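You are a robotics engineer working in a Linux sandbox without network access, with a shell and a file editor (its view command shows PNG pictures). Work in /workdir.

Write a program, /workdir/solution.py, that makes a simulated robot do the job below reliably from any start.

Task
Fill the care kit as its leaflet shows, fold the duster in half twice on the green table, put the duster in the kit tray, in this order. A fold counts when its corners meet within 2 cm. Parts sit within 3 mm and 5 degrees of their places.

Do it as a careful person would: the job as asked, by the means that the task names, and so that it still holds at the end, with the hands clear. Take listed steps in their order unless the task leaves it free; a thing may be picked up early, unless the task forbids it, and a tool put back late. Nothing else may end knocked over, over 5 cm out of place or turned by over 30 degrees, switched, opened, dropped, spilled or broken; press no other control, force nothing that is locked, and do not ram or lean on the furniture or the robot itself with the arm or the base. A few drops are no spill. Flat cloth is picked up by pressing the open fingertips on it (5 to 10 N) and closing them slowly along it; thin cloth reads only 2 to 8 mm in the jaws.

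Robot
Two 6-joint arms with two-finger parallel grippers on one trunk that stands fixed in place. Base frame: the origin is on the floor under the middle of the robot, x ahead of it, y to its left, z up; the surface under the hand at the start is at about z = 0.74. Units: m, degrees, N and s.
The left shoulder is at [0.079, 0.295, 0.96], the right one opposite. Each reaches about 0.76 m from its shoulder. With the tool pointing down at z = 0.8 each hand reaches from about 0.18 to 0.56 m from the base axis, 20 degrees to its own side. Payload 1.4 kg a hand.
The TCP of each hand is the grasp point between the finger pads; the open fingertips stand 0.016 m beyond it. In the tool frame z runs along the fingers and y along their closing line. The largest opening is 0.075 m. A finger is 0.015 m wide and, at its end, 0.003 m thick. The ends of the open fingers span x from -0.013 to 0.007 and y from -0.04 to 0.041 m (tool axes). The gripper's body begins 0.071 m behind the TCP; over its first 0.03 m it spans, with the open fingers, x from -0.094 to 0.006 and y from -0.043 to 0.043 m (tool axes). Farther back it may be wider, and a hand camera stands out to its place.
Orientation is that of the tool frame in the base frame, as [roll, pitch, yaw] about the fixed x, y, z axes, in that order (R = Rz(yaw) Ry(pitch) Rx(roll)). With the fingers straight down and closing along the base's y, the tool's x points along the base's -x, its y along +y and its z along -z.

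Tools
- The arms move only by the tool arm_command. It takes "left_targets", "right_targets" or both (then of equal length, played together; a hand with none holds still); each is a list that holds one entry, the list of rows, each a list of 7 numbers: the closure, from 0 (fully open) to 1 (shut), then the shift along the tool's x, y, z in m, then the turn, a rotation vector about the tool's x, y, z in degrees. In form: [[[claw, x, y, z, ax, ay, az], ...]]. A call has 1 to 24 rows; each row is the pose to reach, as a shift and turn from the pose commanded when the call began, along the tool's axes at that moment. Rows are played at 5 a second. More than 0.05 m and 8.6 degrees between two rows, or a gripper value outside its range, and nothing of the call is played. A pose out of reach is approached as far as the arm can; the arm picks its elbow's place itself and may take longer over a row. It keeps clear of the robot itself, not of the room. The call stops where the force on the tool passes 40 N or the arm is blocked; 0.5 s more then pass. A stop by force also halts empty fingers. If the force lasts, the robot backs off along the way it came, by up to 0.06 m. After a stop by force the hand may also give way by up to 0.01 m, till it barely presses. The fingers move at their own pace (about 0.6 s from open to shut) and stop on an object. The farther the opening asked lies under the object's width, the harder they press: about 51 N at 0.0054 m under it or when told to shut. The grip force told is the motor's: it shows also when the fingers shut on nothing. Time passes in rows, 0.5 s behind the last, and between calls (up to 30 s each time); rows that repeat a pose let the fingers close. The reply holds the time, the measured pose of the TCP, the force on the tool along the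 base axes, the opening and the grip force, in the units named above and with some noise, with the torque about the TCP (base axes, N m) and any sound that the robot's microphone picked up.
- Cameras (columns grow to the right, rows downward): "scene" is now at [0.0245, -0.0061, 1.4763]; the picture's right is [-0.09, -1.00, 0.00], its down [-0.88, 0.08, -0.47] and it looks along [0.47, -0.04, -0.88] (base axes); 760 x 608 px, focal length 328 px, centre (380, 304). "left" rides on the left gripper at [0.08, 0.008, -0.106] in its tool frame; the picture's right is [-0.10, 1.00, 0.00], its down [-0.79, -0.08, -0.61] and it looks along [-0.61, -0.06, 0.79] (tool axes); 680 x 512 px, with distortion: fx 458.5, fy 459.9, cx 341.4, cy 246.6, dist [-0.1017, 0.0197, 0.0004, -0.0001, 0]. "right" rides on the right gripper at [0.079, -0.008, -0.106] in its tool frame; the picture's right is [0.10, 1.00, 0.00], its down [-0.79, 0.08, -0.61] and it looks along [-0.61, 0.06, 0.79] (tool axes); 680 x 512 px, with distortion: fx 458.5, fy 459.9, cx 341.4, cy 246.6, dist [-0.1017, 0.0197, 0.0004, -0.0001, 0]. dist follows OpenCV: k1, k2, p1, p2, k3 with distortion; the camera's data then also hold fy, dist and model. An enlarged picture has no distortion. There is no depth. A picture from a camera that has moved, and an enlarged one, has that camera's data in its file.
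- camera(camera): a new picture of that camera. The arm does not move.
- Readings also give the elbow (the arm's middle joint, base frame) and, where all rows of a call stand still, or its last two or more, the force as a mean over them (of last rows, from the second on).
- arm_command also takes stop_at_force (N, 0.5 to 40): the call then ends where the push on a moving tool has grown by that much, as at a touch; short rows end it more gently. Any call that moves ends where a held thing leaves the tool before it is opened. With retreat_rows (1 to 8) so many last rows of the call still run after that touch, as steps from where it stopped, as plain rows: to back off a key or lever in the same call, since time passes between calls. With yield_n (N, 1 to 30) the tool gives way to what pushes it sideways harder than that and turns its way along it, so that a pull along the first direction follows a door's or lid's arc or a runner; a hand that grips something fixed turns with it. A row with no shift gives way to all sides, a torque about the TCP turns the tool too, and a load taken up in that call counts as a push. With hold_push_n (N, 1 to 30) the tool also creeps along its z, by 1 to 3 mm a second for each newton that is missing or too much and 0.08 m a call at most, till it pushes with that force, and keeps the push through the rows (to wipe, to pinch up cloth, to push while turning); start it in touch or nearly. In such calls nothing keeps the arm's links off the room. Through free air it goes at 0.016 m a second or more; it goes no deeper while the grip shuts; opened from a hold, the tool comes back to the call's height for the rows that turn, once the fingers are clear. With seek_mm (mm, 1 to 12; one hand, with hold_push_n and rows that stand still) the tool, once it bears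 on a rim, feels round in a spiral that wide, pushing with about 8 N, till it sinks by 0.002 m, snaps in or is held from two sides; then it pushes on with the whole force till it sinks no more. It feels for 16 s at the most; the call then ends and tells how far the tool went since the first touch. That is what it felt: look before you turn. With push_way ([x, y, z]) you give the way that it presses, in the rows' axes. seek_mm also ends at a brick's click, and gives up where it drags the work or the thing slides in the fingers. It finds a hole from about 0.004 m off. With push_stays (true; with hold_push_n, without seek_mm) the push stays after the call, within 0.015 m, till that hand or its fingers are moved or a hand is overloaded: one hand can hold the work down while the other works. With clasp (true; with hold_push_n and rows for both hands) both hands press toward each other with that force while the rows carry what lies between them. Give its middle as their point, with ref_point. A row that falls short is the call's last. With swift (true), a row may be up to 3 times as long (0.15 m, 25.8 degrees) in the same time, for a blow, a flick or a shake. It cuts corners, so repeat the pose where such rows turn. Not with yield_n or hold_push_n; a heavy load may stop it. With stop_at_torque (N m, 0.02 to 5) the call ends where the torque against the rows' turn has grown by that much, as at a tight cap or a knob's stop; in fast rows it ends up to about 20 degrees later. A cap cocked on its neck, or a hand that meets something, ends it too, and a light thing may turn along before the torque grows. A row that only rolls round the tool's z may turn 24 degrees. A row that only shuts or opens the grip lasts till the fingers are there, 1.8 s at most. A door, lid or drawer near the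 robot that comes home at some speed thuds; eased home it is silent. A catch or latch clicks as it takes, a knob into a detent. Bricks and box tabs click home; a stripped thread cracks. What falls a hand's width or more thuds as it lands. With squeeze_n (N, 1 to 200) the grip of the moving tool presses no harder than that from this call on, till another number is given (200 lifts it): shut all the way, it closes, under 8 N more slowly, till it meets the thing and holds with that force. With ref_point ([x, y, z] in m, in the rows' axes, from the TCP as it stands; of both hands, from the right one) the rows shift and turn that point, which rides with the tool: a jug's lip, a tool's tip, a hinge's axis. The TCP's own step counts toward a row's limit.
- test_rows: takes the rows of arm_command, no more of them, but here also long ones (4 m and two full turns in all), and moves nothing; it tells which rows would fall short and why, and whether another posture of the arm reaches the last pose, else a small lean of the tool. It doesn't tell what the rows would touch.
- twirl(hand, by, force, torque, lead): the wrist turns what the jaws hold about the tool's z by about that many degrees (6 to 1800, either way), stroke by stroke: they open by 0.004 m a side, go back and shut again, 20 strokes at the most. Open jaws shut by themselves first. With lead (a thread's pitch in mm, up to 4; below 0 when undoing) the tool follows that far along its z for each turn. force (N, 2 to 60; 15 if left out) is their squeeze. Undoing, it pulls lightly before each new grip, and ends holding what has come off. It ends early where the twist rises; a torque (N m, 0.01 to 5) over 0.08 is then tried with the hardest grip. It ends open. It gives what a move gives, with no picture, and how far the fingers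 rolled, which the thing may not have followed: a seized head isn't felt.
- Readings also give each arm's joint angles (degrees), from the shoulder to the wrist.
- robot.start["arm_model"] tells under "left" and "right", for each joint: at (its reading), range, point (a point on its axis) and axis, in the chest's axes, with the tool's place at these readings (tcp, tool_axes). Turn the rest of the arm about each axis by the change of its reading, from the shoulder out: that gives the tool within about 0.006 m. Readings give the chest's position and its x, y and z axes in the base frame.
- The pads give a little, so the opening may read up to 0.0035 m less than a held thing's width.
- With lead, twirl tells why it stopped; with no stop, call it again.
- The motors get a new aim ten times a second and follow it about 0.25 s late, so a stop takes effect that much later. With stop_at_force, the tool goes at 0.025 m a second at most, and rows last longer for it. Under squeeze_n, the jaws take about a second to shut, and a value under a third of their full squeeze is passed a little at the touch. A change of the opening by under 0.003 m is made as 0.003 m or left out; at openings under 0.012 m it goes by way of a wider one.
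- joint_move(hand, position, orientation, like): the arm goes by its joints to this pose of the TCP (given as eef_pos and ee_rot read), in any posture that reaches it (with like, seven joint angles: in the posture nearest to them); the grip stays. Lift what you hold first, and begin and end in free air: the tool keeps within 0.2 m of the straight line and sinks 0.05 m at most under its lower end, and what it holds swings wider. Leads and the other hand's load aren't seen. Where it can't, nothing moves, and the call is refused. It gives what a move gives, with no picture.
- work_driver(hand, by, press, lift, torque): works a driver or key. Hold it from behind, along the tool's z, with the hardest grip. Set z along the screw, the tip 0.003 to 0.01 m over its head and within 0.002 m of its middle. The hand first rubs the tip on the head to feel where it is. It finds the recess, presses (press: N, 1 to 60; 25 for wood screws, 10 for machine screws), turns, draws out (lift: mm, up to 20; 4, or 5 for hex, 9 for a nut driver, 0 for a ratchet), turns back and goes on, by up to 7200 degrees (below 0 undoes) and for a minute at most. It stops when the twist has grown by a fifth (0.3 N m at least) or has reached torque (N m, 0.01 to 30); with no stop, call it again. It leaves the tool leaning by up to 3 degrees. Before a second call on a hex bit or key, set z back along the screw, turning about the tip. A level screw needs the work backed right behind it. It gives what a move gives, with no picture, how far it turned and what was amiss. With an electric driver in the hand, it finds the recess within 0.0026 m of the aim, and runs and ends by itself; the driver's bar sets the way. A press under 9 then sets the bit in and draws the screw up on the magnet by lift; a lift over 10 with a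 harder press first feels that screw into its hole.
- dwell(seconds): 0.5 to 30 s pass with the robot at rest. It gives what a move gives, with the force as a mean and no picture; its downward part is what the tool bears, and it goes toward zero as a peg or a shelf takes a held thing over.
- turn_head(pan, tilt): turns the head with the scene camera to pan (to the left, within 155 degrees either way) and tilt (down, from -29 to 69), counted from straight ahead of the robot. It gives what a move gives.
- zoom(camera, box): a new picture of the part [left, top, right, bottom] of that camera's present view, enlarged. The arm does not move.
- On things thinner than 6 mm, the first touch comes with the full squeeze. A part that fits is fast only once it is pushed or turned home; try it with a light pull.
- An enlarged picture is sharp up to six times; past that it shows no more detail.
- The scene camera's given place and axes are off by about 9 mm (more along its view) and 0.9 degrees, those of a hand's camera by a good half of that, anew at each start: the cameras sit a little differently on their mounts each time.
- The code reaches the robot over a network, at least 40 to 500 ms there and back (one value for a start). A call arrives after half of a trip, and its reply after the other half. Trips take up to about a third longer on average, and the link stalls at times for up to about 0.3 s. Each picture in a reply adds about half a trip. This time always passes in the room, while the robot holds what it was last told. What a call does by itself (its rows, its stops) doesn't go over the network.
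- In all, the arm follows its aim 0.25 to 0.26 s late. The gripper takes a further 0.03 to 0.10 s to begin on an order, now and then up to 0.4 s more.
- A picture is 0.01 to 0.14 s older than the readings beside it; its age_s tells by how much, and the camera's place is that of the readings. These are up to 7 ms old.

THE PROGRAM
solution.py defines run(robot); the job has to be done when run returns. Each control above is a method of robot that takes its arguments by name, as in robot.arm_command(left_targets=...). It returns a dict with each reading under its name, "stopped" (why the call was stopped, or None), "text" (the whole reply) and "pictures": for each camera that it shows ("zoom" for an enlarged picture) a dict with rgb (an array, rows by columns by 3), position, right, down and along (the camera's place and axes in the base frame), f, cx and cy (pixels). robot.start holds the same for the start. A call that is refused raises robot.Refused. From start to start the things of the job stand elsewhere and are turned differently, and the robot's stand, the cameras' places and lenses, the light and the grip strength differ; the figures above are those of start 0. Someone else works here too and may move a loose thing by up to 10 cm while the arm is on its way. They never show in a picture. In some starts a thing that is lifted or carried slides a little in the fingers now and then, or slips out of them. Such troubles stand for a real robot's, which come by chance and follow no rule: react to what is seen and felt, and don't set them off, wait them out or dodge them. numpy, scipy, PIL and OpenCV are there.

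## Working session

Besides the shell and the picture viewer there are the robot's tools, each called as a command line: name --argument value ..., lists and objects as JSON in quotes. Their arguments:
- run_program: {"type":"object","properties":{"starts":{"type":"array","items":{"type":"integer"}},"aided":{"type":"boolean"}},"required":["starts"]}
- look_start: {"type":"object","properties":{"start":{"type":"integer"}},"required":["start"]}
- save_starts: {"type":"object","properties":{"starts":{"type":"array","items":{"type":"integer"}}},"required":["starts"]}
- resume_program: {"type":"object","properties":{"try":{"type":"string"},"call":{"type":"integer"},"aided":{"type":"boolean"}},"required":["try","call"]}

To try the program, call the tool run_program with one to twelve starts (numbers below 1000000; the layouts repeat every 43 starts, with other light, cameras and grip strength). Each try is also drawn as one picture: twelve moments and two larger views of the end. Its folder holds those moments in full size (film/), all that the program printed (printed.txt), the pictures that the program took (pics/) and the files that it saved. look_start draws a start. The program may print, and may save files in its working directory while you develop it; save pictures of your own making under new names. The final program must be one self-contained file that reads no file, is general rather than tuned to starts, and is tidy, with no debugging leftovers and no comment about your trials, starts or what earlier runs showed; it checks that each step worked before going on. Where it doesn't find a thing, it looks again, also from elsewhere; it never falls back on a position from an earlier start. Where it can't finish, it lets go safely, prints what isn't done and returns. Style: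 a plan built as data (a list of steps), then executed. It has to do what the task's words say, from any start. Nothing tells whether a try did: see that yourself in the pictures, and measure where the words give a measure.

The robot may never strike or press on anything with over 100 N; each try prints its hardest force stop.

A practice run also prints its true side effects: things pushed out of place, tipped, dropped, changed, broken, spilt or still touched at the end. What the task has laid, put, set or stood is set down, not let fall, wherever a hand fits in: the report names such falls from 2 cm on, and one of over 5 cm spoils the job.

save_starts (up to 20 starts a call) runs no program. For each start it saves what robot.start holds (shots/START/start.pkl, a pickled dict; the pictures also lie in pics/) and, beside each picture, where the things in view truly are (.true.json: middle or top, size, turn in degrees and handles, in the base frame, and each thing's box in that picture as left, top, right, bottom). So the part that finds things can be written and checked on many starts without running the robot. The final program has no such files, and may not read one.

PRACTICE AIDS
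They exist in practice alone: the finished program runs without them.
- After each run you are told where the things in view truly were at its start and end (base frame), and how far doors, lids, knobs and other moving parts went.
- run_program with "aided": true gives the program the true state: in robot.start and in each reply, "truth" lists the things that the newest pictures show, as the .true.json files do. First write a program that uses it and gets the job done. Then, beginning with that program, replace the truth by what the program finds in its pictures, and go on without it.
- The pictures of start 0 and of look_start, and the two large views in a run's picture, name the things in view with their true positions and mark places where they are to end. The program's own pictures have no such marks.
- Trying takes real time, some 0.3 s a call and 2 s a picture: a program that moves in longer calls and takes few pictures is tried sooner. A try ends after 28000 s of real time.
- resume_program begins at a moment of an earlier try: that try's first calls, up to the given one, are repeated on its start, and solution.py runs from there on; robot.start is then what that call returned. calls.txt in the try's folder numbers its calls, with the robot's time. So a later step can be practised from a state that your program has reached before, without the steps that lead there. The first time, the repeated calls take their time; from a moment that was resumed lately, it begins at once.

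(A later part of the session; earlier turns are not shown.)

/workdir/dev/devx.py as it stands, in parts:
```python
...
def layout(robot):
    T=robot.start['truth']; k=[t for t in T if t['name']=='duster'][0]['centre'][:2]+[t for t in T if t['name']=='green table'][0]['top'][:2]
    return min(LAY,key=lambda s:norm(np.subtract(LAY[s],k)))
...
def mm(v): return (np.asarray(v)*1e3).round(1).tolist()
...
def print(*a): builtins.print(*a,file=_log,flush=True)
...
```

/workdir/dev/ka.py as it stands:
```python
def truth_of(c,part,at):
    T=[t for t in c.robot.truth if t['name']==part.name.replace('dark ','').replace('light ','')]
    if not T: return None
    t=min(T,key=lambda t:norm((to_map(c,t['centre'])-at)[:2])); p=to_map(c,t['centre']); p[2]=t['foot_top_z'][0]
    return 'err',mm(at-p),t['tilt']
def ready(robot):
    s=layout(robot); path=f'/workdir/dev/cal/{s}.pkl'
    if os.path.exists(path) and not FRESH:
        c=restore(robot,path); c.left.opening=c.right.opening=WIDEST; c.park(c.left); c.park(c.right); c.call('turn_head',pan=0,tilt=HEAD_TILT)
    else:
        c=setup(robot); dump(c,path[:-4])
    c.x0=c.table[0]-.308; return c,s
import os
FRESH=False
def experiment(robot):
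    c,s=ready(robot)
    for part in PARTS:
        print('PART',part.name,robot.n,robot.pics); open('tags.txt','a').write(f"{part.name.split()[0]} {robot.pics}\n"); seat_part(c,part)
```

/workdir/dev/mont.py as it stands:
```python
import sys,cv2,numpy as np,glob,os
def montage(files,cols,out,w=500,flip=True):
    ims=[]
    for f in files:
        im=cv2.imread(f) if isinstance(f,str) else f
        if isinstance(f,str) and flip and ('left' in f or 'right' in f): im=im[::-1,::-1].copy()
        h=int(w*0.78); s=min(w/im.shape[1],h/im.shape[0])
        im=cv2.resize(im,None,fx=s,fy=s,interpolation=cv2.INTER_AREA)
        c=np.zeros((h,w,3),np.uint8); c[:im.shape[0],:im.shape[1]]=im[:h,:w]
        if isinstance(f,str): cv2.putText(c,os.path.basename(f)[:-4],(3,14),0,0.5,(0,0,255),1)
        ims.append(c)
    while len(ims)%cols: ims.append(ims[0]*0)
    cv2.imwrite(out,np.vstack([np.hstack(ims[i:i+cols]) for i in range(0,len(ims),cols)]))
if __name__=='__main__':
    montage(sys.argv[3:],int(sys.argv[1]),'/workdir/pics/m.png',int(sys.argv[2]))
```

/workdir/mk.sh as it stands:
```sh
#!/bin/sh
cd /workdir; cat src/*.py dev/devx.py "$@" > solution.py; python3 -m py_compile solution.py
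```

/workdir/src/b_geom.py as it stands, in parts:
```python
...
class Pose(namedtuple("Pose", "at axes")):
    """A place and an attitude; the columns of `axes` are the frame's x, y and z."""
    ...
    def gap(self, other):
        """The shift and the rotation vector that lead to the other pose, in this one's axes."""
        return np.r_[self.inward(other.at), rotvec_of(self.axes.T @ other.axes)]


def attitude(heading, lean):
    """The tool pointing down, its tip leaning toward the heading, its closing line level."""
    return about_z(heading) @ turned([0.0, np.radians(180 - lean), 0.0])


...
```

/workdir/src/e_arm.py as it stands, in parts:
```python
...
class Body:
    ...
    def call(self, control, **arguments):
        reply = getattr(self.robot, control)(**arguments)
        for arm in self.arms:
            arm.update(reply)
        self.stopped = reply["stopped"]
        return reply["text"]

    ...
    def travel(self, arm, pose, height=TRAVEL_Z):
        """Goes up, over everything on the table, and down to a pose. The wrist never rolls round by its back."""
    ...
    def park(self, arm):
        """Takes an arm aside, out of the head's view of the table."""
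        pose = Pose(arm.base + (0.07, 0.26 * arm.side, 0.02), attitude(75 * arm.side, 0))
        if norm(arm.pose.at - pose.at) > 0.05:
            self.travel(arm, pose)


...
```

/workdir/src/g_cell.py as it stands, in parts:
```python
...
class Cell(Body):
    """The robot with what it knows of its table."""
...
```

```bash
cd /workdir; for s in 30 11 14 33; do echo "== $s"; grep -v "find\|learn.*\] \[\|^ *File\|~~~" runs/060_start$s/log.txt | cut -c1-120 | awk '!(/confirm/ && n++%4)' | head -70; done
```

```text
== 30
PART polish tin 3 0
   sits polish tin [-12.5, 4.6, 0.0]
  grasp left polish tin Grasp(turn=0, lean=9, tips=0.014) 12.0
  confirm [0.9, -0.3, 0.0] ('err', [1.8, -0.9, 0.0], 0)
   learn left FAILED False
Trying again: the polish tin is no longer where it was.
   sits polish tin False
  grasp left polish tin Grasp(turn=0, lean=9, tips=0.014) 12.0
   learn left FAILED False
  gripped [0.8, 0.9, 1.0] 55.3 20.3 None
  carried 90.0 55.1
  hold [1.6, -0.3, -5.4] [ -0.9 -12. ] 0.45 0.43
  stood [-0.6, 0.5, -0.7] stopped in row 3 (left hand): the force on the tool changed by as much as was asked; the comma
  grasp right polish tin Grasp(turn=0, lean=12, tips=0.014) 11.9
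  grasp right polish tin Grasp(turn=0, lean=12, tips=0.014) 11.9
  confirm [-0.2, -0.1, 0.0] ('err', [1.5, 1.8, 0.0], 0)
  gripped [0.5, 0.1, -1.6] 55.3 21.7 None
  carried 25.0 55.3
  hold [-0.3, -0.3, -8.7] [  0.1 -12.1] 0.5 0.34
  foot [8.9, 3.7, 34.4] ('err', [9.3, 3.4, -5.6], 0)
  hold [0.6, 0.3, 0.5] [0.3 0.1] 0.55 0.39
  foot [4.8, 2.7, 26.2] ('err', [6.3, 2.3, -2.8], 6)
  over [-5.5, -1.7, 6.0]
  down 0 0 [-5.5, -0.8, 3.6] [-1.7 -1.2  0.2] None
  over [-9.0, -2.3, 3.2]
  down 2 0 [-11.1, -3.3, -0.1] [-4.1 -0.7  0.4] None
  over [-6.6, -2.2, 0.1]
  down -2 0 [-9.1, -2.3, -2.6] [-3.3 -0.9  1.5] None
  over [-14.6, -6.8, -2.8]
  down 1 2 [-12.5, -6.0, -0.9] [-2.  -1.2  1. ] None
  over [-14.8, -3.3, -3.5]
  down -1 -2 [-13.6, -3.3, -1.8] [-1.3 -0.5  0.8] None
  over [-15.8, -7.6, -3.7]
  down -1 2 [-13.4, -6.6, -2.5] [-2.6 -0.7  1.2] None
  over [-20.7, -4.0, -3.4]
  down 1 -2 [-16.5, -2.8, -1.4] [-1.1 -1.1  1.4] None
  over [-19.3, -5.9, -0.7]
  down 4 0 [-19.0, -5.9, -2.7] [ 0.4 -0.5  0.9] None
  over [-12.0, -3.6, 0.9]
  down -4 0 [-14.8, -5.0, -6.0] [ 1.  -0.4 -3.5] None
Trying again: the polish tin did not go into its hole.
   sits polish tin [-10.4, -4.8, 0.0]
lution.py", line 1292, in experiment
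    print('PART',part.name,robot.n,robot.pics); open('tags.txt','a').write(f"{part.name.split()[0]} {robot.pics}\n"); se
    cell.survey_kit(part)
    raise Trouble(f"the {wanted.name} was not found standing on the table")
<run_path>.Trouble: the polish tin was not found standing on the table

real 188
== 11
PART polish tin 3 0
   sits polish tin [-13.9, 8.6, 0.0]
  grasp right polish tin Grasp(turn=0, lean=18, tips=0.014) 11.8
  grasp right polish tin Grasp(turn=0, lean=18, tips=0.014) 11.8
  confirm [0.5, 0.4, 0.0] ('err', [2.8, 0.4, 0.0], 0)
  gripped [-1.8, -0.2, -1.0] 55.2 21.8 None
  carried 25.0 55.2
  hold [0.8, -0.1, -18.4] [ 0.  -0.5] 0.39 0.22
  foot [0.5, -0.2, 41.6] ('err', [-3.4, 1.7, -2.4], 1)
  hold [-1.8, -1.1, 0.5] [-0.1  0.2] 0.74 0.31
  foot [-3.6, 0.4, 14.9] ('err', [-5.5, 1.2, -2.1], 0)
  over [-0.7, 0.9, -0.4]
  down 0 0 [-2.3, -0.1, -5.9] [ 3.8  0.6 -1.1] stopped in row 5 (right hand): the force on the tool changed by as much a
  over [-1.7, -0.1, -2.0]
  down 2 0 [-2.2, 0.5, -6.3] [ 4.4 -0.9  2.7] stopped in row 5 (right hand): the force on the tool changed by as much as
  over [1.2, 0.0, 0.2]
  down -2 0 [1.7, 0.9, -6.5] [-2.2 -1.   1.2] stopped in row 6 (right hand): the force on the tool changed by as much as
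  over [-3.7, -0.3, -3.4]
  down 1 2 [-0.4, 0.6, -5.6] [-5.6 -0.9 -0.2] stopped in row 4 (right hand): the force on the tool changed by as much as
  over [-0.2, -0.1, 1.6]
  down -1 -2 [-0.6, 0.7, -6.0] [-7.1 -0.1  0. ] stopped in row 4 (right hand): the force on the tool changed by as much 
  over [-1.6, 0.6, -1.0]
  down -1 2 [0.6, 0.0, -6.1] [1.6 0.  2.4] stopped in row 5 (right hand): the force on the tool changed by as much as wa
  over [-2.3, 0.0, -3.9]
  down 1 -2 [-0.2, 0.1, -6.3] [-1.8  0.2  0.5] stopped in row 4 (right hand): the force on the tool changed by as much a
  over [-2.7, 0.8, -2.1]
  down 4 0 [-1.8, -0.0, -5.9] [-3.8  0.   0.3] stopped in row 5 (right hand): the force on the tool changed by as much a
  over [0.2, -0.1, 0.7]
  down -4 0 [0.3, 0.2, -7.9] [-5.2 -0.2  0.1] stopped in row 6 (right hand): the force on the tool changed by as much as
Trying again: the polish tin did not go into its hole.
   sits polish tin [-1.8, 0.3, 0.0]
PART oil bottle 79 11
   sits oil bottle False
  grasp left oil bottle Grasp(turn=0, lean=9, tips=0.034) 12.0
  gripped [0.5, 0.1, 0.9] 33.0 20.6 None
  carried 15.0 33.0
  hold [2.2, 0.1, -3.7] [0.1 0.7] 0.71 0.42
  stood [0.1, -0.1, -2.8] None
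  grasp right oil bottle Grasp(turn=-30, lean=18, tips=0.034) 10.9
  grasp right oil bottle Grasp(turn=0, lean=18, tips=0.034) 11.8
  confirm [-1.2, 1.7, 0.0] ('err', [1.4, 1.3, 0.0], 0)
  gripped [1.4, 1.6, 0.6] 33.0 21.3 None
  carried 35.0 32.8
  hold [0.3, -0.2, -0.9] [-0.4 -2.5] 0.66 0.31
  foot [3.3, 4.5, 48.1] ('err', [1.5, 0.8, 0.1], 0)
  hold [-2.3, -0.6, -0.0] [-1.5  6.1] 0.61 0.36
  foot [-5.3, 4.1, 18.7] ('err', [-7.1, 4.4, 1.7], 2)
  over [1.0, -0.3, 1.8]
  down 0 0 [1.3, -0.2, -3.1] [-5.5  0.3  0.5] stopped in row 5 (right hand): the force on the tool changed by as much as
  over [-1.7, -0.0, -2.5]
  down 2 0 [-0.0, 0.4, -3.4] [-5.4  0.6  1.3] stopped in row 4 (right hand): the force on the tool changed by as much as
  over [2.5, -0.5, 3.8]
  down -2 0 [0.4, -0.1, -4.1] [-4.9  1.2  0.3] stopped in row 5 (right hand): the force on the tool changed by as much a
  over [-0.3, 0.2, 0.2]
  down 1 2 [-1.5, 1.0, -3.6] [-5.   0.5  0. ] stopped in row 5 (right hand): the force on the tool changed by as much as
  over [-1.3, -0.3, -0.7]
  down -1 -2 [0.3, 0.1, -3.5] [-0.1 -0.9  1.3] stopped in row 5 (right hand): the force on the tool changed by as much a
  over [-1.0, -0.5, -1.6]
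  down -1 2 [-0.9, 0.6, -3.7] [ 0.4 -0.7  2.4] stopped in row 4 (right hand): the force on the tool changed by as much a
  over [-2.8, 0.2, -0.7]
  down 1 -2 [-0.0, -0.1, -2.9] [ 4.2 -0.4  3.3] stopped in row 5 (right hand): the force on the tool changed by as much 
  over [-1.2, 0.2, -2.1]
  down 4 0 [-1.6, 0.4, -3.0] [4.6 0.8 2. ] stopped in row 4 (right hand): the force on the tool changed by as much as wa
  over [3.0, -0.7, 3.8]
  down -4 0 [1.2, -1.2, -4.1] [-7.7  0.2 -0.8] stopped in row 5 (right hand): the force on the tool changed by as much a
Trying again: the oil bottle did not go into its hole.
   sits oil bottle False
  grasp left oil bottle Grasp(turn=0, lean=27, tips=0.034) 11.5
Trying again: the oil bottle is no longer where it was.
   sits oil bottle False
== 14
PART polish tin 3 0
   sits polish tin [-14.5, 4.2, 0.0]
  grasp left polish tin Grasp(turn=0, lean=9, tips=0.014) 12.0
  confirm [1.1, -0.3, 0.0] ('err', [1.3, -0.6, 0.0], 0)
Trying again: the polish tin is no longer where it was.
   sits polish tin [-14.5, 4.1, 0.0]
  grasp left polish tin Grasp(turn=0, lean=9, tips=0.014) 12.0
Trying again: the polish tin is no longer where it was.
   sits polish tin [-14.6, 4.3, 0.0]
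  grasp left polish tin Grasp(turn=0, lean=9, tips=0.014) 12.0
Trying again: the polish tin is no longer where it was.
   sits polish tin [-14.6, 4.1, 0.0]
  grasp left polish tin Grasp(turn=0, lean=9, tips=0.014) 12.0
  confirm [-1.7, -0.3, 0.0] ('err', [-0.2, -1.0, 0.0], 0)
  gripped [1.4, 1.2, 0.6] 54.8 21.0 None
  carried 15.0 54.8
  hold [2.0, 0.0, -3.7] [-0.7 -2.2] 0.58 0.39
  stood [-0.3, 0.5, -1.0] None
  grasp right polish tin Grasp(turn=0, lean=27, tips=0.014) 11.5
  grasp right polish tin Grasp(turn=0, lean=27, tips=0.014) 11.5
  gripped [0.5, 0.7, 0.0] 55.0 21.8 None
  carried 30.0 55.0
   learn right FAILED False
Trying again: the kit tray is no longer where it was.
   sits polish tin [0.2, -1.7, 0.0]
PART oil bottle 91 34
   sits oil bottle False
  grasp left oil bottle Grasp(turn=0, lean=36, tips=0.034) 11.2
  confirm [3.1, 0.3, 0.0] ('err', [0.8, -0.7, 0.0], 0)
  gripped [0.4, -0.3, 0.2] 32.9 21.7 None
  carried 15.0 32.9
  hold [2.4, 0.2, 1.3] [0.1 1.1] 0.86 0.45
  stood [0.3, -0.1, -0.8] None
  grasp right oil bottle Grasp(turn=20, lean=27, tips=0.034) 10.9
  grasp right oil bottle Grasp(turn=0, lean=27, tips=0.034) 11.5
  gripped [0.9, 0.7, -0.2] 32.9 21.7 None
  carried 35.0 32.9
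   learn right FAILED False
Trying again: the kit tray is no longer where it was.
   sits oil bottle False
  grasp left oil bottle Grasp(turn=0, lean=57, tips=0.034) -176.1
Trying again: the left hand has no room at the oil bottle.
   sits oil bottle False
  grasp left oil bottle Grasp(turn=0, lean=57, tips=0.034) -175.9
Trying again: the left hand has no room at the oil bottle.
   sits oil bottle False
  grasp left oil bottle Grasp(turn=0, lean=57, tips=0.034) -175.7
Trying again: the left hand has no room at the oil bottle.
   sits oil bottle False
  grasp left oil bottle Grasp(turn=0, lean=57, tips=0.034) -176.5
Trying again: the left hand has no room at the oil bottle.
ent call last):
    try: experiment(Proxy(robot))
    print('PART',part.name,robot.n,robot.pics); open('tags.txt','a').write(f"{part.name.split()[0]} {robot.pics}\n"); se
    raise Trouble(f"the {part.name} is not in its hole")
<run_path>.Trouble: the oil bottle is not in its hole

real 218
== 33
PART polish tin 3 0
   sits polish tin [-14.7, 6.7, 0.0]
  grasp left polish tin Grasp(turn=0, lean=9, tips=0.014) 12.0
  confirm [0.4, -0.9, 0.0] ('err', [1.7, -1.1, 0.0], 0)
   learn left FAILED False
  gripped [0.5, 0.1, -0.4] 55.1 20.5 None
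  carried 15.0 55.1
  hold [2.6, -0.2, -2.8] [-0.7 -1.8] 0.64 0.41
  stood [-1.4, 1.1, -3.1] None
  grasp right polish tin Grasp(turn=0, lean=27, tips=0.014) 11.5
  grasp right polish tin Grasp(turn=0, lean=27, tips=0.014) 11.5
Trying again: the polish tin is no longer where it was.
   sits polish tin [-14.4, 6.7, 0.0]
  grasp right polish tin Grasp(turn=0, lean=27, tips=0.014) 11.5
  grasp right polish tin Grasp(turn=0, lean=27, tips=0.014) 11.5
  confirm [-0.3, -0.3, 0.0] ('err', [0.1, 0.6, 0.0], 0)
  gripped [-0.6, -1.1, -1.5] 54.7 20.1 None
  carried 25.0 54.7
  hold [0.9, 0.8, 2.9] [ 0.3 -5.2] 0.58 0.25
  foot [3.6, 0.1, 45.8] ('err', [2.3, 1.5, 2.8], 1)
  hold [3.4, 0.5, -9.0] [ 0.1 -7.2] 0.45 0.33
  foot [2.4, 1.0, 6.5] ('err', [8.0, 2.4, -1.5], 5)
  over [-2.5, 0.4, -10.5]
  down 0 0 [-2.5, 0.4, -10.5] [ 2.9  0.9 -0.7] None
   sits polish tin [2.0, 1.2, 0.0]
PART oil bottle 69 21
   sits oil bottle False
  grasp left oil bottle Grasp(turn=0, lean=9, tips=0.034) 12.0
  gripped [1.2, 1.3, -1.0] 33.0 22.1 None
  carried 60.0 33.0
  hold [2.7, -0.8, 0.7] [-0.  -0.4] 0.89 0.4
  stood [-0.6, -0.7, -2.4] None
  grasp right oil bottle Grasp(turn=-20, lean=42, tips=0.034) 10.4
  grasp right oil bottle Grasp(turn=0, lean=42, tips=0.034) 11.0
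  confirm [3.6, 3.0, 0.0] ('err', [1.1, 1.7, 0.0], 0)
  gripped [1.0, 0.6, 0.2] 32.6 23.4 None
  carried 35.0 32.6
  hold [0.7, -0.1, -0.4] [-0.3 -1.9] 0.83 0.47
  foot [2.7, 3.7, 50.3] ('err', [2.5, 0.6, 0.3], 0)
  hold [-0.1, 0.7, 0.5] [-0.   0.1] 0.8 0.31
  foot [0.5, 1.3, 15.8] ('err', [1.3, 0.2, 0.8], 2)
  over [0.1, -0.1, -0.7]
  down 0 0 [0.9, 0.9, -12.5] [ 1.3 -0.4  0.6] None
   sits oil bottle [-1.0, 1.0, 0.0]
PART buffing brush 120 35
   sits buffing brush False
  grasp left buffing brush Grasp(turn=0, lean=9, tips=0.012) 12.0
  gripped [-0.1, -0.2, -0.7] 37.7 20.7 None
  carried 15.0 37.7
  hold [1.8, -1.3, -15.3] [-0.6 -7. ] 0.47 0.24
  stood [-1.4, 1.5, -1.2] stopped in row 3 (left hand): the force on the tool changed by as much as was asked; the comma
  grasp right buffing brush Grasp(turn=50, lean=42, tips=0.012) 4.3
  grasp right buffing brush Grasp(turn=0, lean=42, tips=0.012) 11.0
  confirm [1.7, 1.6, 0.0] ('err', [1.4, 1.2, 0.0], 0)
  gripped [0.7, 0.5, -0.1] 37.7 23.6 None
  carried 80.0 37.7
   learn right FAILED False
Trying again: the kit tray is no longer where it was.
   sits buffing brush False
ion.py", line 1292, in experiment
    print('PART',part.name,robot.n,robot.pics); open('tags.txt','a').write(f"{part.name.split()[0]} {robot.pics}\n"); se
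    cell.survey_kit(part)
    raise Trouble(f"the {wanted.name} was not found standing on the table")
<run_path>.Trouble: the buffing brush was not found standing on the table

real 245
```

```bash
cd /workdir; python3 dev/mont.py 5 380 $(ls runs/060_start33/pics/*right.png | tail -15) $(ls runs/060_start14/pics/*right.png | tail -5)
```

```text
(no output)
```

View /workdir/pics/m.png

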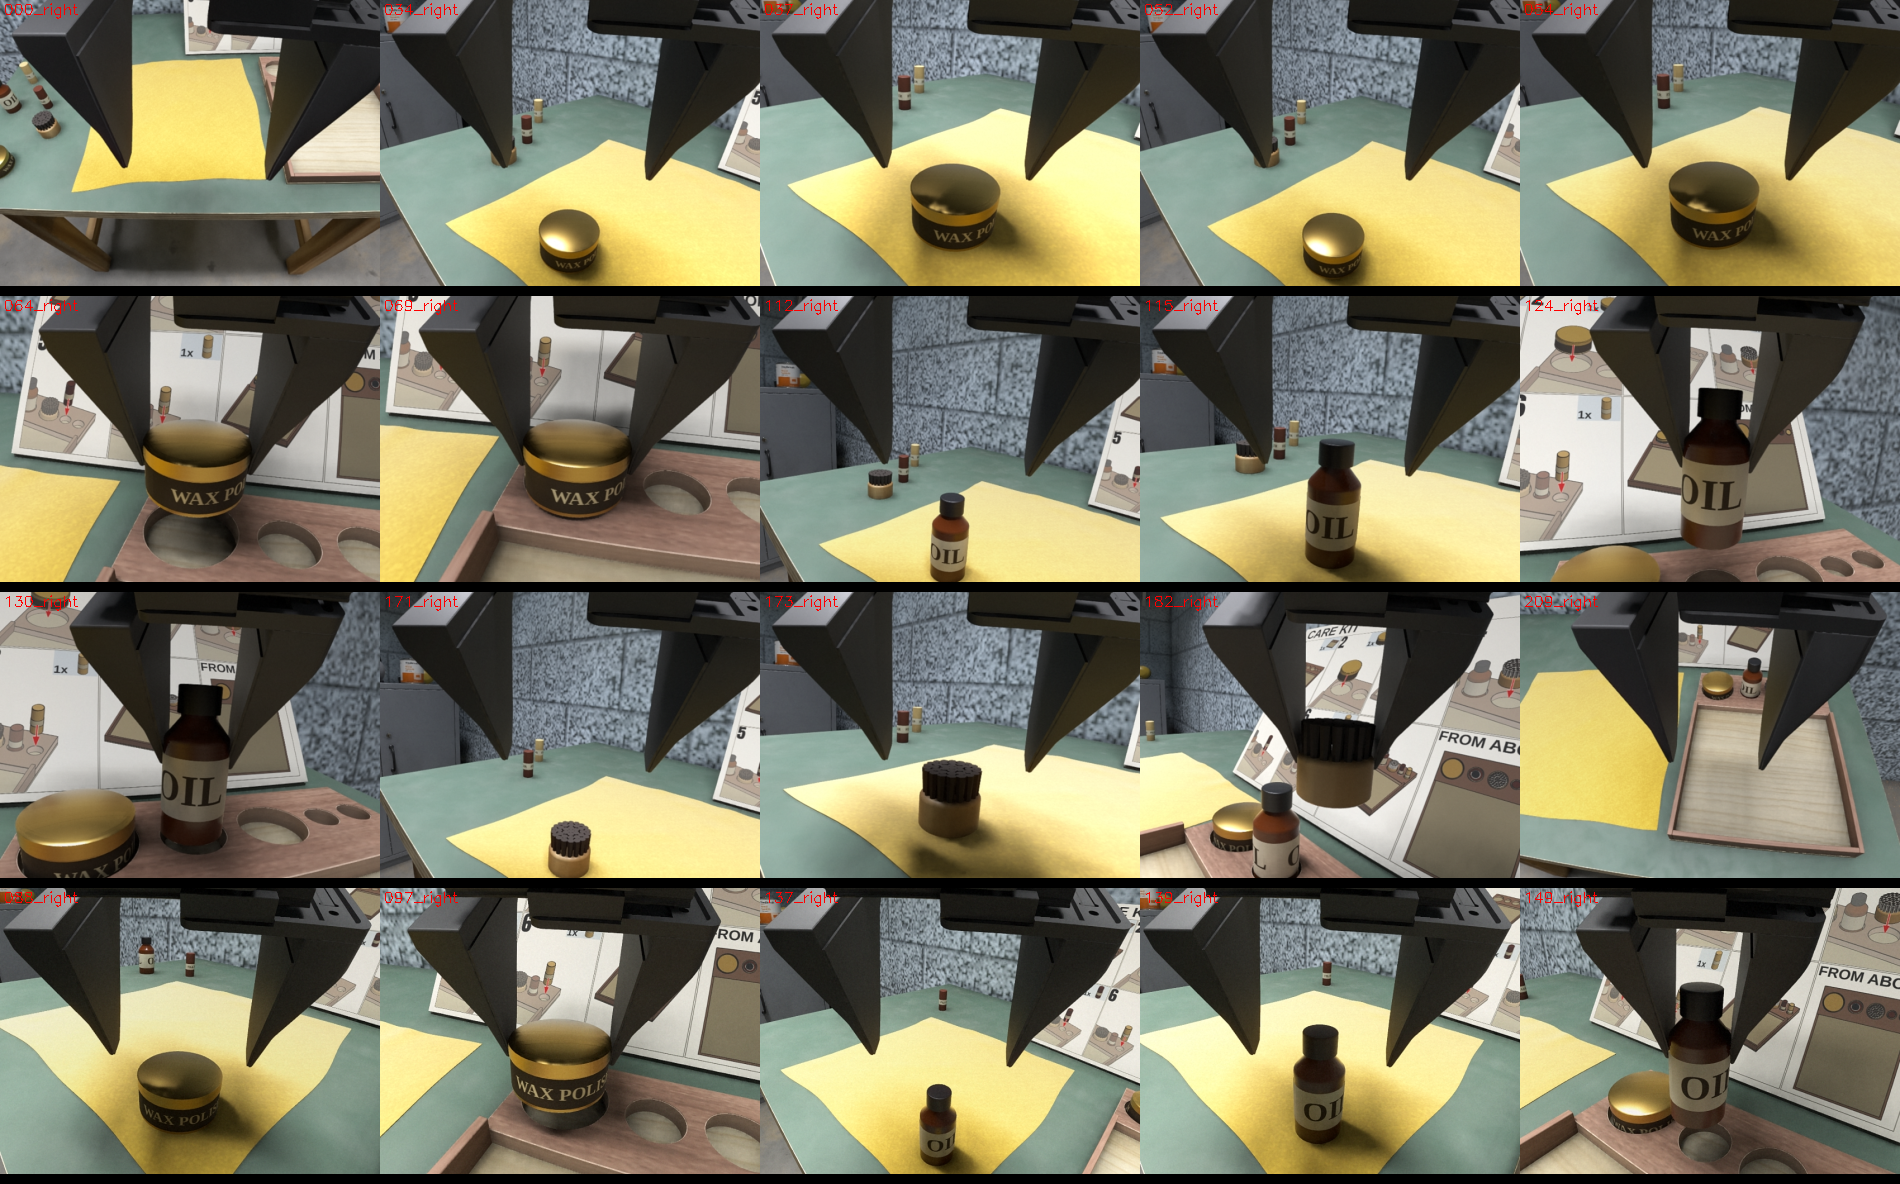

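```bash
cd /workdir; grep -n "" runs/060_start11/replies.txt | sed -n '/#30 /,/#32 /p' | cut -c1-420 | head -50; cat runs/060_start11/calls.txt | sed -n '30,36p' | cut -c1-400
```

```text
459:#30 arm_command {'right_targets': 1}
460:t: 40.9
461:left_eef_pos: [0.1248, 0.5593, 0.9853]
462:left_ee_rot: [178.5, -2.3, -104.6]
463:left_ft_force: [-0.2, 0.7, 0.0]
464:left_moment: [-0.01, -0.03, -0.04]
465:left_gripper_width: 0.075
466:left_grasp_force: 0.1
467:left_joint angles: [-75.1, 10.6, 0.0, 92.2, 79.5, 91.5, 0.3]
468:left_elbow: [0.0781, 0.3661, 1.2191]
469:right_eef_pos: [0.5943, -0.3027, 0.7913]
470:right_ee_rot: [178.0, 19.7, 175.7]
471:right_ft_force: [-5.9, -0.1, -0.2]
472:right_moment: [-0.04, 0.01, 0.0]
473:right_gripper_width: 0.0552
474:right_grasp_force: 21.0
475:right_joint angles: [-0.8, 60.2, 0.0, 57.0, 43.0, 89.1, 3.3]
476:right_elbow: [0.309, -0.3041, 1.0909]
477:right joints allow a turn about the tool's z of: [110.0, -120.0]
478:chest position: [0.0001, -0.0001, 0.9598]
479:chest axes: [[1.0, 0.0, 0.0], [0.0, 1.0, 0.0], [0.0, 0.0, 1.0]]
480:head pan, tilt: [0.0, 54.1]
481:#31 arm_command {'right_targets': 1}
482:t: 41.8
483:left_eef_pos: [0.1248, 0.5593, 0.9852]
484:left_ee_rot: [178.5, -2.3, -104.6]
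485:left_ft_force: [-1.4, -0.7, -0.2]
486:left_moment: [0.01, -0.02, -0.04]
487:left_gripper_width: 0.075
488:left_grasp_force: 0.1
489:left_joint angles: [-75.1, 10.7, 0.0, 92.2, 79.5, 91.5, 0.3]
490:left_elbow: [0.0781, 0.3661, 1.2191]
491:right_eef_pos: [0.5928, -0.3024, 0.791]
492:right_ee_rot: [178.1, 19.3, 176.0]
493:right_ft_force: [-5.5, -0.2, -0.6]
494:right_moment: [-0.01, -0.03, -0.01]
495:right_gripper_width: 0.0552
496:right_grasp_force: 21.2
497:right_joint angles: [-0.8, 60.2, 0.0, 57.0, 43.4, 89.1, 3.0]
498:right_elbow: [0.3088, -0.303, 1.0909]
499:right joints allow a turn about the tool's z of: [110.0, -120.0]
500:chest position: [0.0001, -0.0001, 0.9598]
501:chest axes: [[1.0, 0.0, 0.0], [0.0, 1.0, 0.0], [0.0, 0.0, 1.0]]
502:head pan, tilt: [0.0, 54.1]
503:#32 arm_command {'right_targets': 6, 'stop_at_force': 7}
30 40.9 s arm_command
31 41.8 s arm_command
32 43.5 s arm_command
33 44.5 s arm_command
34 45.4 s arm_command
35 46.3 s arm_command
36 47.2 s arm_command
```

```bash
cd /workdir; cat > dev/kb.py <<'E'
def experiment(robot):
    c=Cell(robot); s=layout(robot); a=c.right; c.park(c.left)
    x,lean,turn={0:(.56,20,0),8:(.62,42,-40),30:(.45,10,0)}[s]
    P=Pose(np.array([x,-.3,.86]),attitude(turn,lean)); c.travel(a,P); c.call('dwell',seconds=.5); P0=a.reading; cum=np.zeros(3)
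    def step(d,n=1,hold=0,**k):
        nonlocal cum
        d=np.array(d,float)/1000; t=a.reading.axes.T@d; cum=cum+d
        c.call('arm_command',right_targets=[[[0.,*(t*min(1,(i+1)/n)).tolist(),0,0,0] for i in range(n+hold)]],**k)
        return mm(a.reading.at-P0.at)
    for name,d in (('x',(1,0,0)),('y',(0,1,0)),('z',(0,0,1))):
        k=int(np.argmax(d)); d=np.array(d)
        print(name,'+1',[step(d)[k] for _ in range(6)],mm(a.reading.at-P0.at)); print(name,'-1',[step(-d)[k] for _ in range(10)],mm(a.reading.at-P0.at))
        print(name,'+4',step(4*d),'0',step(0*d),'0',step(0*d),'cum',mm(cum))
    for n in (1,3,6):
        print('z steps',n,step((0,0,15),n),step((0,0,-15),n),step((0,0,-15),n),step((0,0,15),n),'cum',mm(cum),np.degrees(P0.gap(a.reading)[3:]).round(1))
    print('stop_at_force',step((0,0,15),3),step((0,0,-15),5,stop_at_force=7),step((0,0,-15),5,stop_at_force=7),step((0,0,15),3))
    print('x steps',step((10,0,0),2),step((-10,0,0),2),step((-10,0,0),2),step((10,0,0),2))
E
./mk.sh dev/kb.py
```

```text
(no output)
```

run_program --starts '[0,8,30]' --aided true

```text
start 0: the program ran to its end; ended at 74 s after 80 calls; force stops 0; side effects: none; picture: runs/061_start0/film.png
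truly, at the start (base frame, m): polish tin middle [0.356, 0.335, 0.755], turned 120.0 degrees; oil bottle middle [0.445, 0.283, 0.779], turned 68.0 degrees; buffing brush middle [0.637, 0.288, 0.759], turned 42.0 degrees; filler stick middle [0.701, 0.227, 0.765], turned -64.0 degrees; filler stick middle [0.264, 0.264, 0.765], turned -78.0 degrees; duster middle [0.423, 0.032, 0.74], its own corners [[0.253, 0.196, 0.741], [0.262, -0.128, 0.741], [0.585, -0.125, 0.741], [0.576, 0.198, 0.741]], 100% lying open; green table top [0.535, -0.02, 0.74], turned -90.0 degrees; kit tray top [0.389, -0.286, 0.745], turned -90.0 degrees; kit tray middle [0.43, -0.286, 0.753], turned -90.0 degrees
truly, at the end (base frame, m): polish tin middle [0.356, 0.335, 0.755], turned 120.0 degrees; oil bottle middle [0.445, 0.283, 0.779], turned 68.0 degrees; buffing brush middle [0.637, 0.288, 0.759], turned 42.0 degrees; filler stick middle [0.701, 0.227, 0.765], turned -64.0 degrees; filler stick middle [0.264, 0.264, 0.765], turned -78.0 degrees; duster middle [0.423, 0.032, 0.74], its own corners [[0.253, 0.196, 0.741], [0.262, -0.128, 0.741], [0.585, -0.125, 0.741], [0.576, 0.198, 0.741]], 100% lying open; green table top [0.535, -0.02, 0.74], turned -90.0 degrees; kit tray top [0.389, -0.286, 0.745], turned -90.0 degrees; kit tray middle [0.43, -0.286, 0.753], turned -90.0 degrees; care kit leaflet middle [0.737, -0.172, 0.873], turned -89.0 degrees

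start 8: the program ran to its end; ended at 86 s after 80 calls; force stops 0; side effects: none; picture: runs/061_start8/film.png
truly, at the start (base frame, m): polish tin middle [0.301, 0.248, 0.755], turned 179.0 degrees; oil bottle middle [0.621, 0.328, 0.779], turned 78.0 degrees; buffing brush middle [0.386, 0.275, 0.759], turned 40.0 degrees; filler stick middle [0.478, 0.333, 0.765], turned -32.0 degrees; filler stick middle [0.456, 0.285, 0.765], turned -167.0 degrees; duster middle [0.434, 0.024, 0.74], its own corners [[0.269, 0.193, 0.741], [0.268, -0.131, 0.741], [0.591, -0.137, 0.741], [0.592, 0.186, 0.741]], 100% lying open; green table top [0.535, -0.02, 0.74], turned -90.0 degrees; kit tray top [0.389, -0.286, 0.745], turned -90.0 degrees; kit tray middle [0.43, -0.286, 0.753], turned -90.0 degrees
truly, at the end (base frame, m): polish tin middle [0.301, 0.248, 0.755], turned 179.0 degrees; oil bottle middle [0.621, 0.328, 0.779], turned 78.0 degrees; buffing brush middle [0.386, 0.275, 0.759], turned 40.0 degrees; filler stick middle [0.478, 0.333, 0.765], turned -32.0 degrees; filler stick middle [0.456, 0.285, 0.765], turned -167.0 degrees; duster middle [0.434, 0.024, 0.74], its own corners [[0.269, 0.193, 0.741], [0.268, -0.131, 0.741], [0.591, -0.137, 0.741], [0.592, 0.186, 0.741]], 100% lying open; green table top [0.535, -0.02, 0.74], turned -90.0 degrees; kit tray top [0.389, -0.286, 0.745], turned -90.0 degrees; care kit leaflet middle [0.736, -0.244, 0.873], turned -90.0 degrees; kit tray middle [0.43, -0.286, 0.753], turned -90.0 degrees

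start 30: the program ran to its end; ended at 89 s after 80 calls; force stops 0; side effects: none; picture: runs/061_start30/film.png
truly, at the start (base frame, m): polish tin middle [0.379, 0.441, 0.755], turned -51.0 degrees; oil bottle middle [0.397, 0.304, 0.779], turned 178.0 degrees; buffing brush middle [0.605, 0.307, 0.759], turned 144.0 degrees; filler stick middle [0.347, 0.27, 0.765], turned -53.0 degrees; filler stick middle [0.492, 0.451, 0.765], turned -105.0 degrees; duster middle [0.452, 0.068, 0.74], its own corners [[0.27, 0.22, 0.741], [0.301, -0.102, 0.741], [0.623, -0.078, 0.741], [0.592, 0.244, 0.741]], 100% lying open; green table top [0.535, 0.03, 0.74], turned -90.0 degrees; kit tray top [0.389, -0.236, 0.745], turned -90.0 degrees; kit tray middle [0.43, -0.236, 0.753], turned -90.0 degrees
truly, at the end (base frame, m): polish tin middle [0.379, 0.441, 0.755], turned -51.0 degrees; oil bottle middle [0.397, 0.304, 0.779], turned 178.0 degrees; buffing brush middle [0.605, 0.307, 0.759], turned 144.0 degrees; filler stick middle [0.347, 0.27, 0.765], turned -53.0 degrees; filler stick middle [0.492, 0.451, 0.765], turned -105.0 degrees; duster middle [0.452, 0.068, 0.74], its own corners [[0.27, 0.22, 0.741], [0.301, -0.102, 0.741], [0.623, -0.078, 0.741], [0.592, 0.244, 0.741]], 100% lying open; green table top [0.535, 0.03, 0.74], turned -90.0 degrees; kit tray top [0.389, -0.236, 0.745], turned -90.0 degrees; kit tray middle [0.43, -0.236, 0.753], turned -90.0 degrees; care kit leaflet middle [0.737, -0.131, 0.873], turned -90.0 degrees
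```

```bash
cd /workdir; cat runs/061_start*/log.txt
```

```text
x +1 [-0.1, 1.1, 1.4, 1.5, 3.3, 4.1] [4.1, 1.8, -0.3]
x -1 [3.6, 0.9, 0.6, -1.6, -2.2, -3.2, -3.2, -4.8, -6.0, -7.3] [-7.3, 1.0, -2.9]
x +4 [-1.3, 1.3, -0.6] 0 [-1.3, 1.3, -0.6] 0 [-1.2, 1.3, -0.6] cum [0.0, 0.0, 0.0]
y +1 [2.0, 2.9, 4.1, 5.3, 5.5, 6.9] [-1.1, 6.9, 0.9]
y -1 [6.3, 5.8, 5.0, 3.9, 3.0, 1.6, 1.0, 0.0, -1.1, -2.5] [-1.7, -2.5, -0.5]
y +4 [-2.3, 0.4, -1.5] 0 [-2.3, 0.4, -1.5] 0 [-2.3, 0.4, -1.6] cum [0.0, 0.0, 0.0]
z +1 [0.0, 0.4, 0.7, 1.6, 2.6, 3.3] [-1.5, 1.5, 3.3]
z -1 [3.1, 3.1, 2.8, 2.0, 0.9, 0.1, -0.2, -0.4, -2.0, -3.9] [-2.7, 1.8, -3.9]
z +4 [-1.5, 1.5, -0.5] 0 [-1.4, 1.5, -0.5] 0 [-1.4, 1.5, -0.4] cum [0.0, 0.0, 0.0]
z steps 1 [-2.7, 1.4, 12.3] [-1.8, 1.1, 2.3] [-2.3, 1.0, -14.2] [-2.8, 1.2, -2.1] cum [0.0, 0.0, 0.0] [-0.2  0.2 -0.3]
z steps 3 [-1.1, 1.2, 12.7] [-2.7, 1.0, -0.1] [-2.6, 1.5, -12.3] [-0.7, 1.1, -0.1] cum [0.0, 0.0, 0.0] [-0.2 -0.1 -0.3]
z steps 6 [-2.0, 1.7, 12.4] [-2.5, 1.3, -0.3] [-1.9, 1.8, -14.0] [-2.0, 1.1, -3.0] cum [0.0, 0.0, 0.0] [-0.2  0.2 -0.3]
stop_at_force [-0.6, 0.3, 12.0] [-1.3, 2.0, 0.5] [-1.5, 2.3, -14.3] [-2.1, 1.8, -2.5]
x steps [9.4, 1.5, 0.9] [-2.9, 1.1, -2.9] [-12.3, 0.4, -2.6] [-1.2, 0.4, 0.8]
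real 43
x +1 [1.3, 1.3, 2.4, 3.7, 6.0, 7.0] [7.0, 0.4, -2.5]
x -1 [5.6, 5.6, 3.4, 1.6, -0.3, -0.3, -2.5, -2.5, -3.9, -4.7] [-4.7, 0.6, -2.7]
x +4 [0.7, 1.1, -1.5] 0 [0.7, 1.1, -1.5] 0 [0.8, 1.1, -1.5] cum [0.0, 0.0, 0.0]
y +1 [1.9, 3.4, 4.4, 4.4, 5.0, 6.2] [0.0, 6.2, -2.4]
y -1 [6.1, 4.8, 4.8, 2.7, 2.7, 2.2, 0.7, 0.3, -1.3, -2.6] [-0.8, -2.6, -3.1]
y +4 [-0.4, 0.6, -2.8] 0 [-0.4, 0.7, -2.8] 0 [-0.4, 0.7, -2.8] cum [0.0, 0.0, 0.0]
z +1 [-2.0, -1.2, -1.0, 0.1, 0.6, 1.1] [0.3, 1.6, 1.1]
z -1 [1.0, 0.8, 0.0, -2.0, -2.4, -2.9, -3.3, -4.2, -5.7, -6.3] [-0.1, 1.5, -6.3]
z +4 [-0.9, 1.0, -5.9] 0 [-0.8, 1.0, -5.9] 0 [-0.7, 1.0, -5.8] cum [0.0, 0.0, 0.0]
z steps 1 [-0.8, 0.5, 10.3] [0.5, 0.4, -1.4] [1.8, 1.0, -16.0] [0.3, -0.3, -4.7] cum [0.0, 0.0, 0.0] [-0.2  0.2 -0.3]
z steps 3 [0.0, 0.4, 9.6] [0.5, 0.6, -1.0] [-0.7, 1.2, -16.3] [-0.2, 1.3, -5.1] cum [0.0, 0.0, 0.0] [-0.2  0.1 -0.4]
z steps 6 [-0.8, 1.0, 9.9] [-0.8, 1.8, -1.9] [-1.2, 1.9, -16.5] [0.4, 0.7, -4.8] cum [0.0, 0.0, 0.0] [-0.2  0.1 -0.4]
stop_at_force [-0.3, 0.3, 10.7] [-1.3, 0.7, -2.5] [-0.9, 1.8, -16.6] [-1.4, 0.5, -5.9]
x steps [9.0, 0.7, -3.6] [-1.1, 0.9, -4.1] [-11.0, 1.3, -4.1] [0.2, 1.1, -3.0]
real 49
x +1 [1.7, 3.3, 5.3, 6.2, 6.2, 7.5] [7.5, 0.7, 1.3]
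x -1 [7.2, 5.5, 3.1, 2.4, 0.8, 0.7, -0.7, -0.7, -2.8, -3.6] [-3.6, 0.7, -2.7]
x +4 [2.2, 1.5, 1.9] 0 [2.6, 1.5, 2.0] 0 [2.6, 1.6, 2.0] cum [0.0, 0.0, 0.0]
y +1 [2.7, 3.5, 4.2, 4.9, 6.2, 6.9] [2.7, 6.9, 1.8]
y -1 [6.4, 5.2, 4.9, 3.7, 2.7, 1.5, -0.2, -2.0, -2.8, -4.0] [0.5, -4.0, -1.5]
y +4 [1.7, 0.3, 0.0] 0 [1.8, 0.3, 0.1] 0 [1.8, 0.4, 0.2] cum [0.0, 0.0, 0.0]
z +1 [0.8, 1.7, 2.3, 3.2, 3.6, 3.6] [2.3, 0.5, 3.6]
z -1 [3.6, 2.7, 1.4, 1.2, 1.1, 1.0, 1.0, 0.6, -1.7, -2.6] [1.0, 0.5, -2.6]
z +4 [2.2, 0.6, -0.3] 0 [2.3, 0.6, -0.2] 0 [2.3, 0.6, -0.2] cum [0.0, 0.0, 0.0]
z steps 1 [1.6, 0.9, 13.3] [1.9, 0.7, 2.1] [0.7, 0.9, -12.4] [1.6, 0.3, -1.8] cum [0.0, 0.0, 0.0] [ 0.1 -0.2 -0.3]
z steps 3 [2.1, 0.8, 12.0] [0.5, 0.5, 2.6] [0.7, 0.2, -12.3] [1.2, 1.2, -2.4] cum [0.0, 0.0, 0.0] [ 0.1 -0.2 -0.3]
z steps 6 [1.4, 0.7, 11.9] [0.8, 0.2, 1.8] [1.5, 0.0, -13.4] [1.4, 1.4, -1.7] cum [0.0, 0.0, 0.0] [ 0.1 -0.3 -0.2]
stop_at_force [1.6, 0.8, 12.5] [0.2, 0.1, 1.8] [1.0, 1.0, -13.2] [2.1, 1.1, -2.3]
x steps [11.5, 0.8, 2.2] [0.4, 0.8, -1.2] [-10.5, 1.0, -2.1] [2.4, 0.7, 1.4]
real 49
```

```bash
cd /workdir
python3 - <<'E'
import cv2,numpy as np
L=[('runs/060_start33/pics/054_right.png',(230,270,460,460)),('runs/060_start33/pics/064_right.png',(230,200,480,420)),('runs/060_start33/pics/124_right.png',(210,150,480,470)),('runs/060_start33/pics/173_right.png',(240,280,440,460)),('runs/060_start33/pics/182_right.png',(240,200,460,400)),('runs/060_start14/pics/097_right.png',(200,220,440,440))]
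ims=[]
for f,(a,b,c,d) in L:
    im=cv2.imread(f)[::-1,::-1][b:d,a:c]; im=(255*(im/255.)**.7).astype(np.uint8); s=600/max(im.shape); im=cv2.resize(im,None,fx=s,fy=s,interpolation=cv2.INTER_CUBIC); o=np.zeros((600,600,3),np.uint8); o[:im.shape[0],:im.shape[1]]=im[:600,:600]; ims.append(o)
cv2.imwrite('pics/m.png',np.vstack([np.hstack(ims[:3]),np.hstack(ims[3:])]))
E
```

```text
(no output)
```

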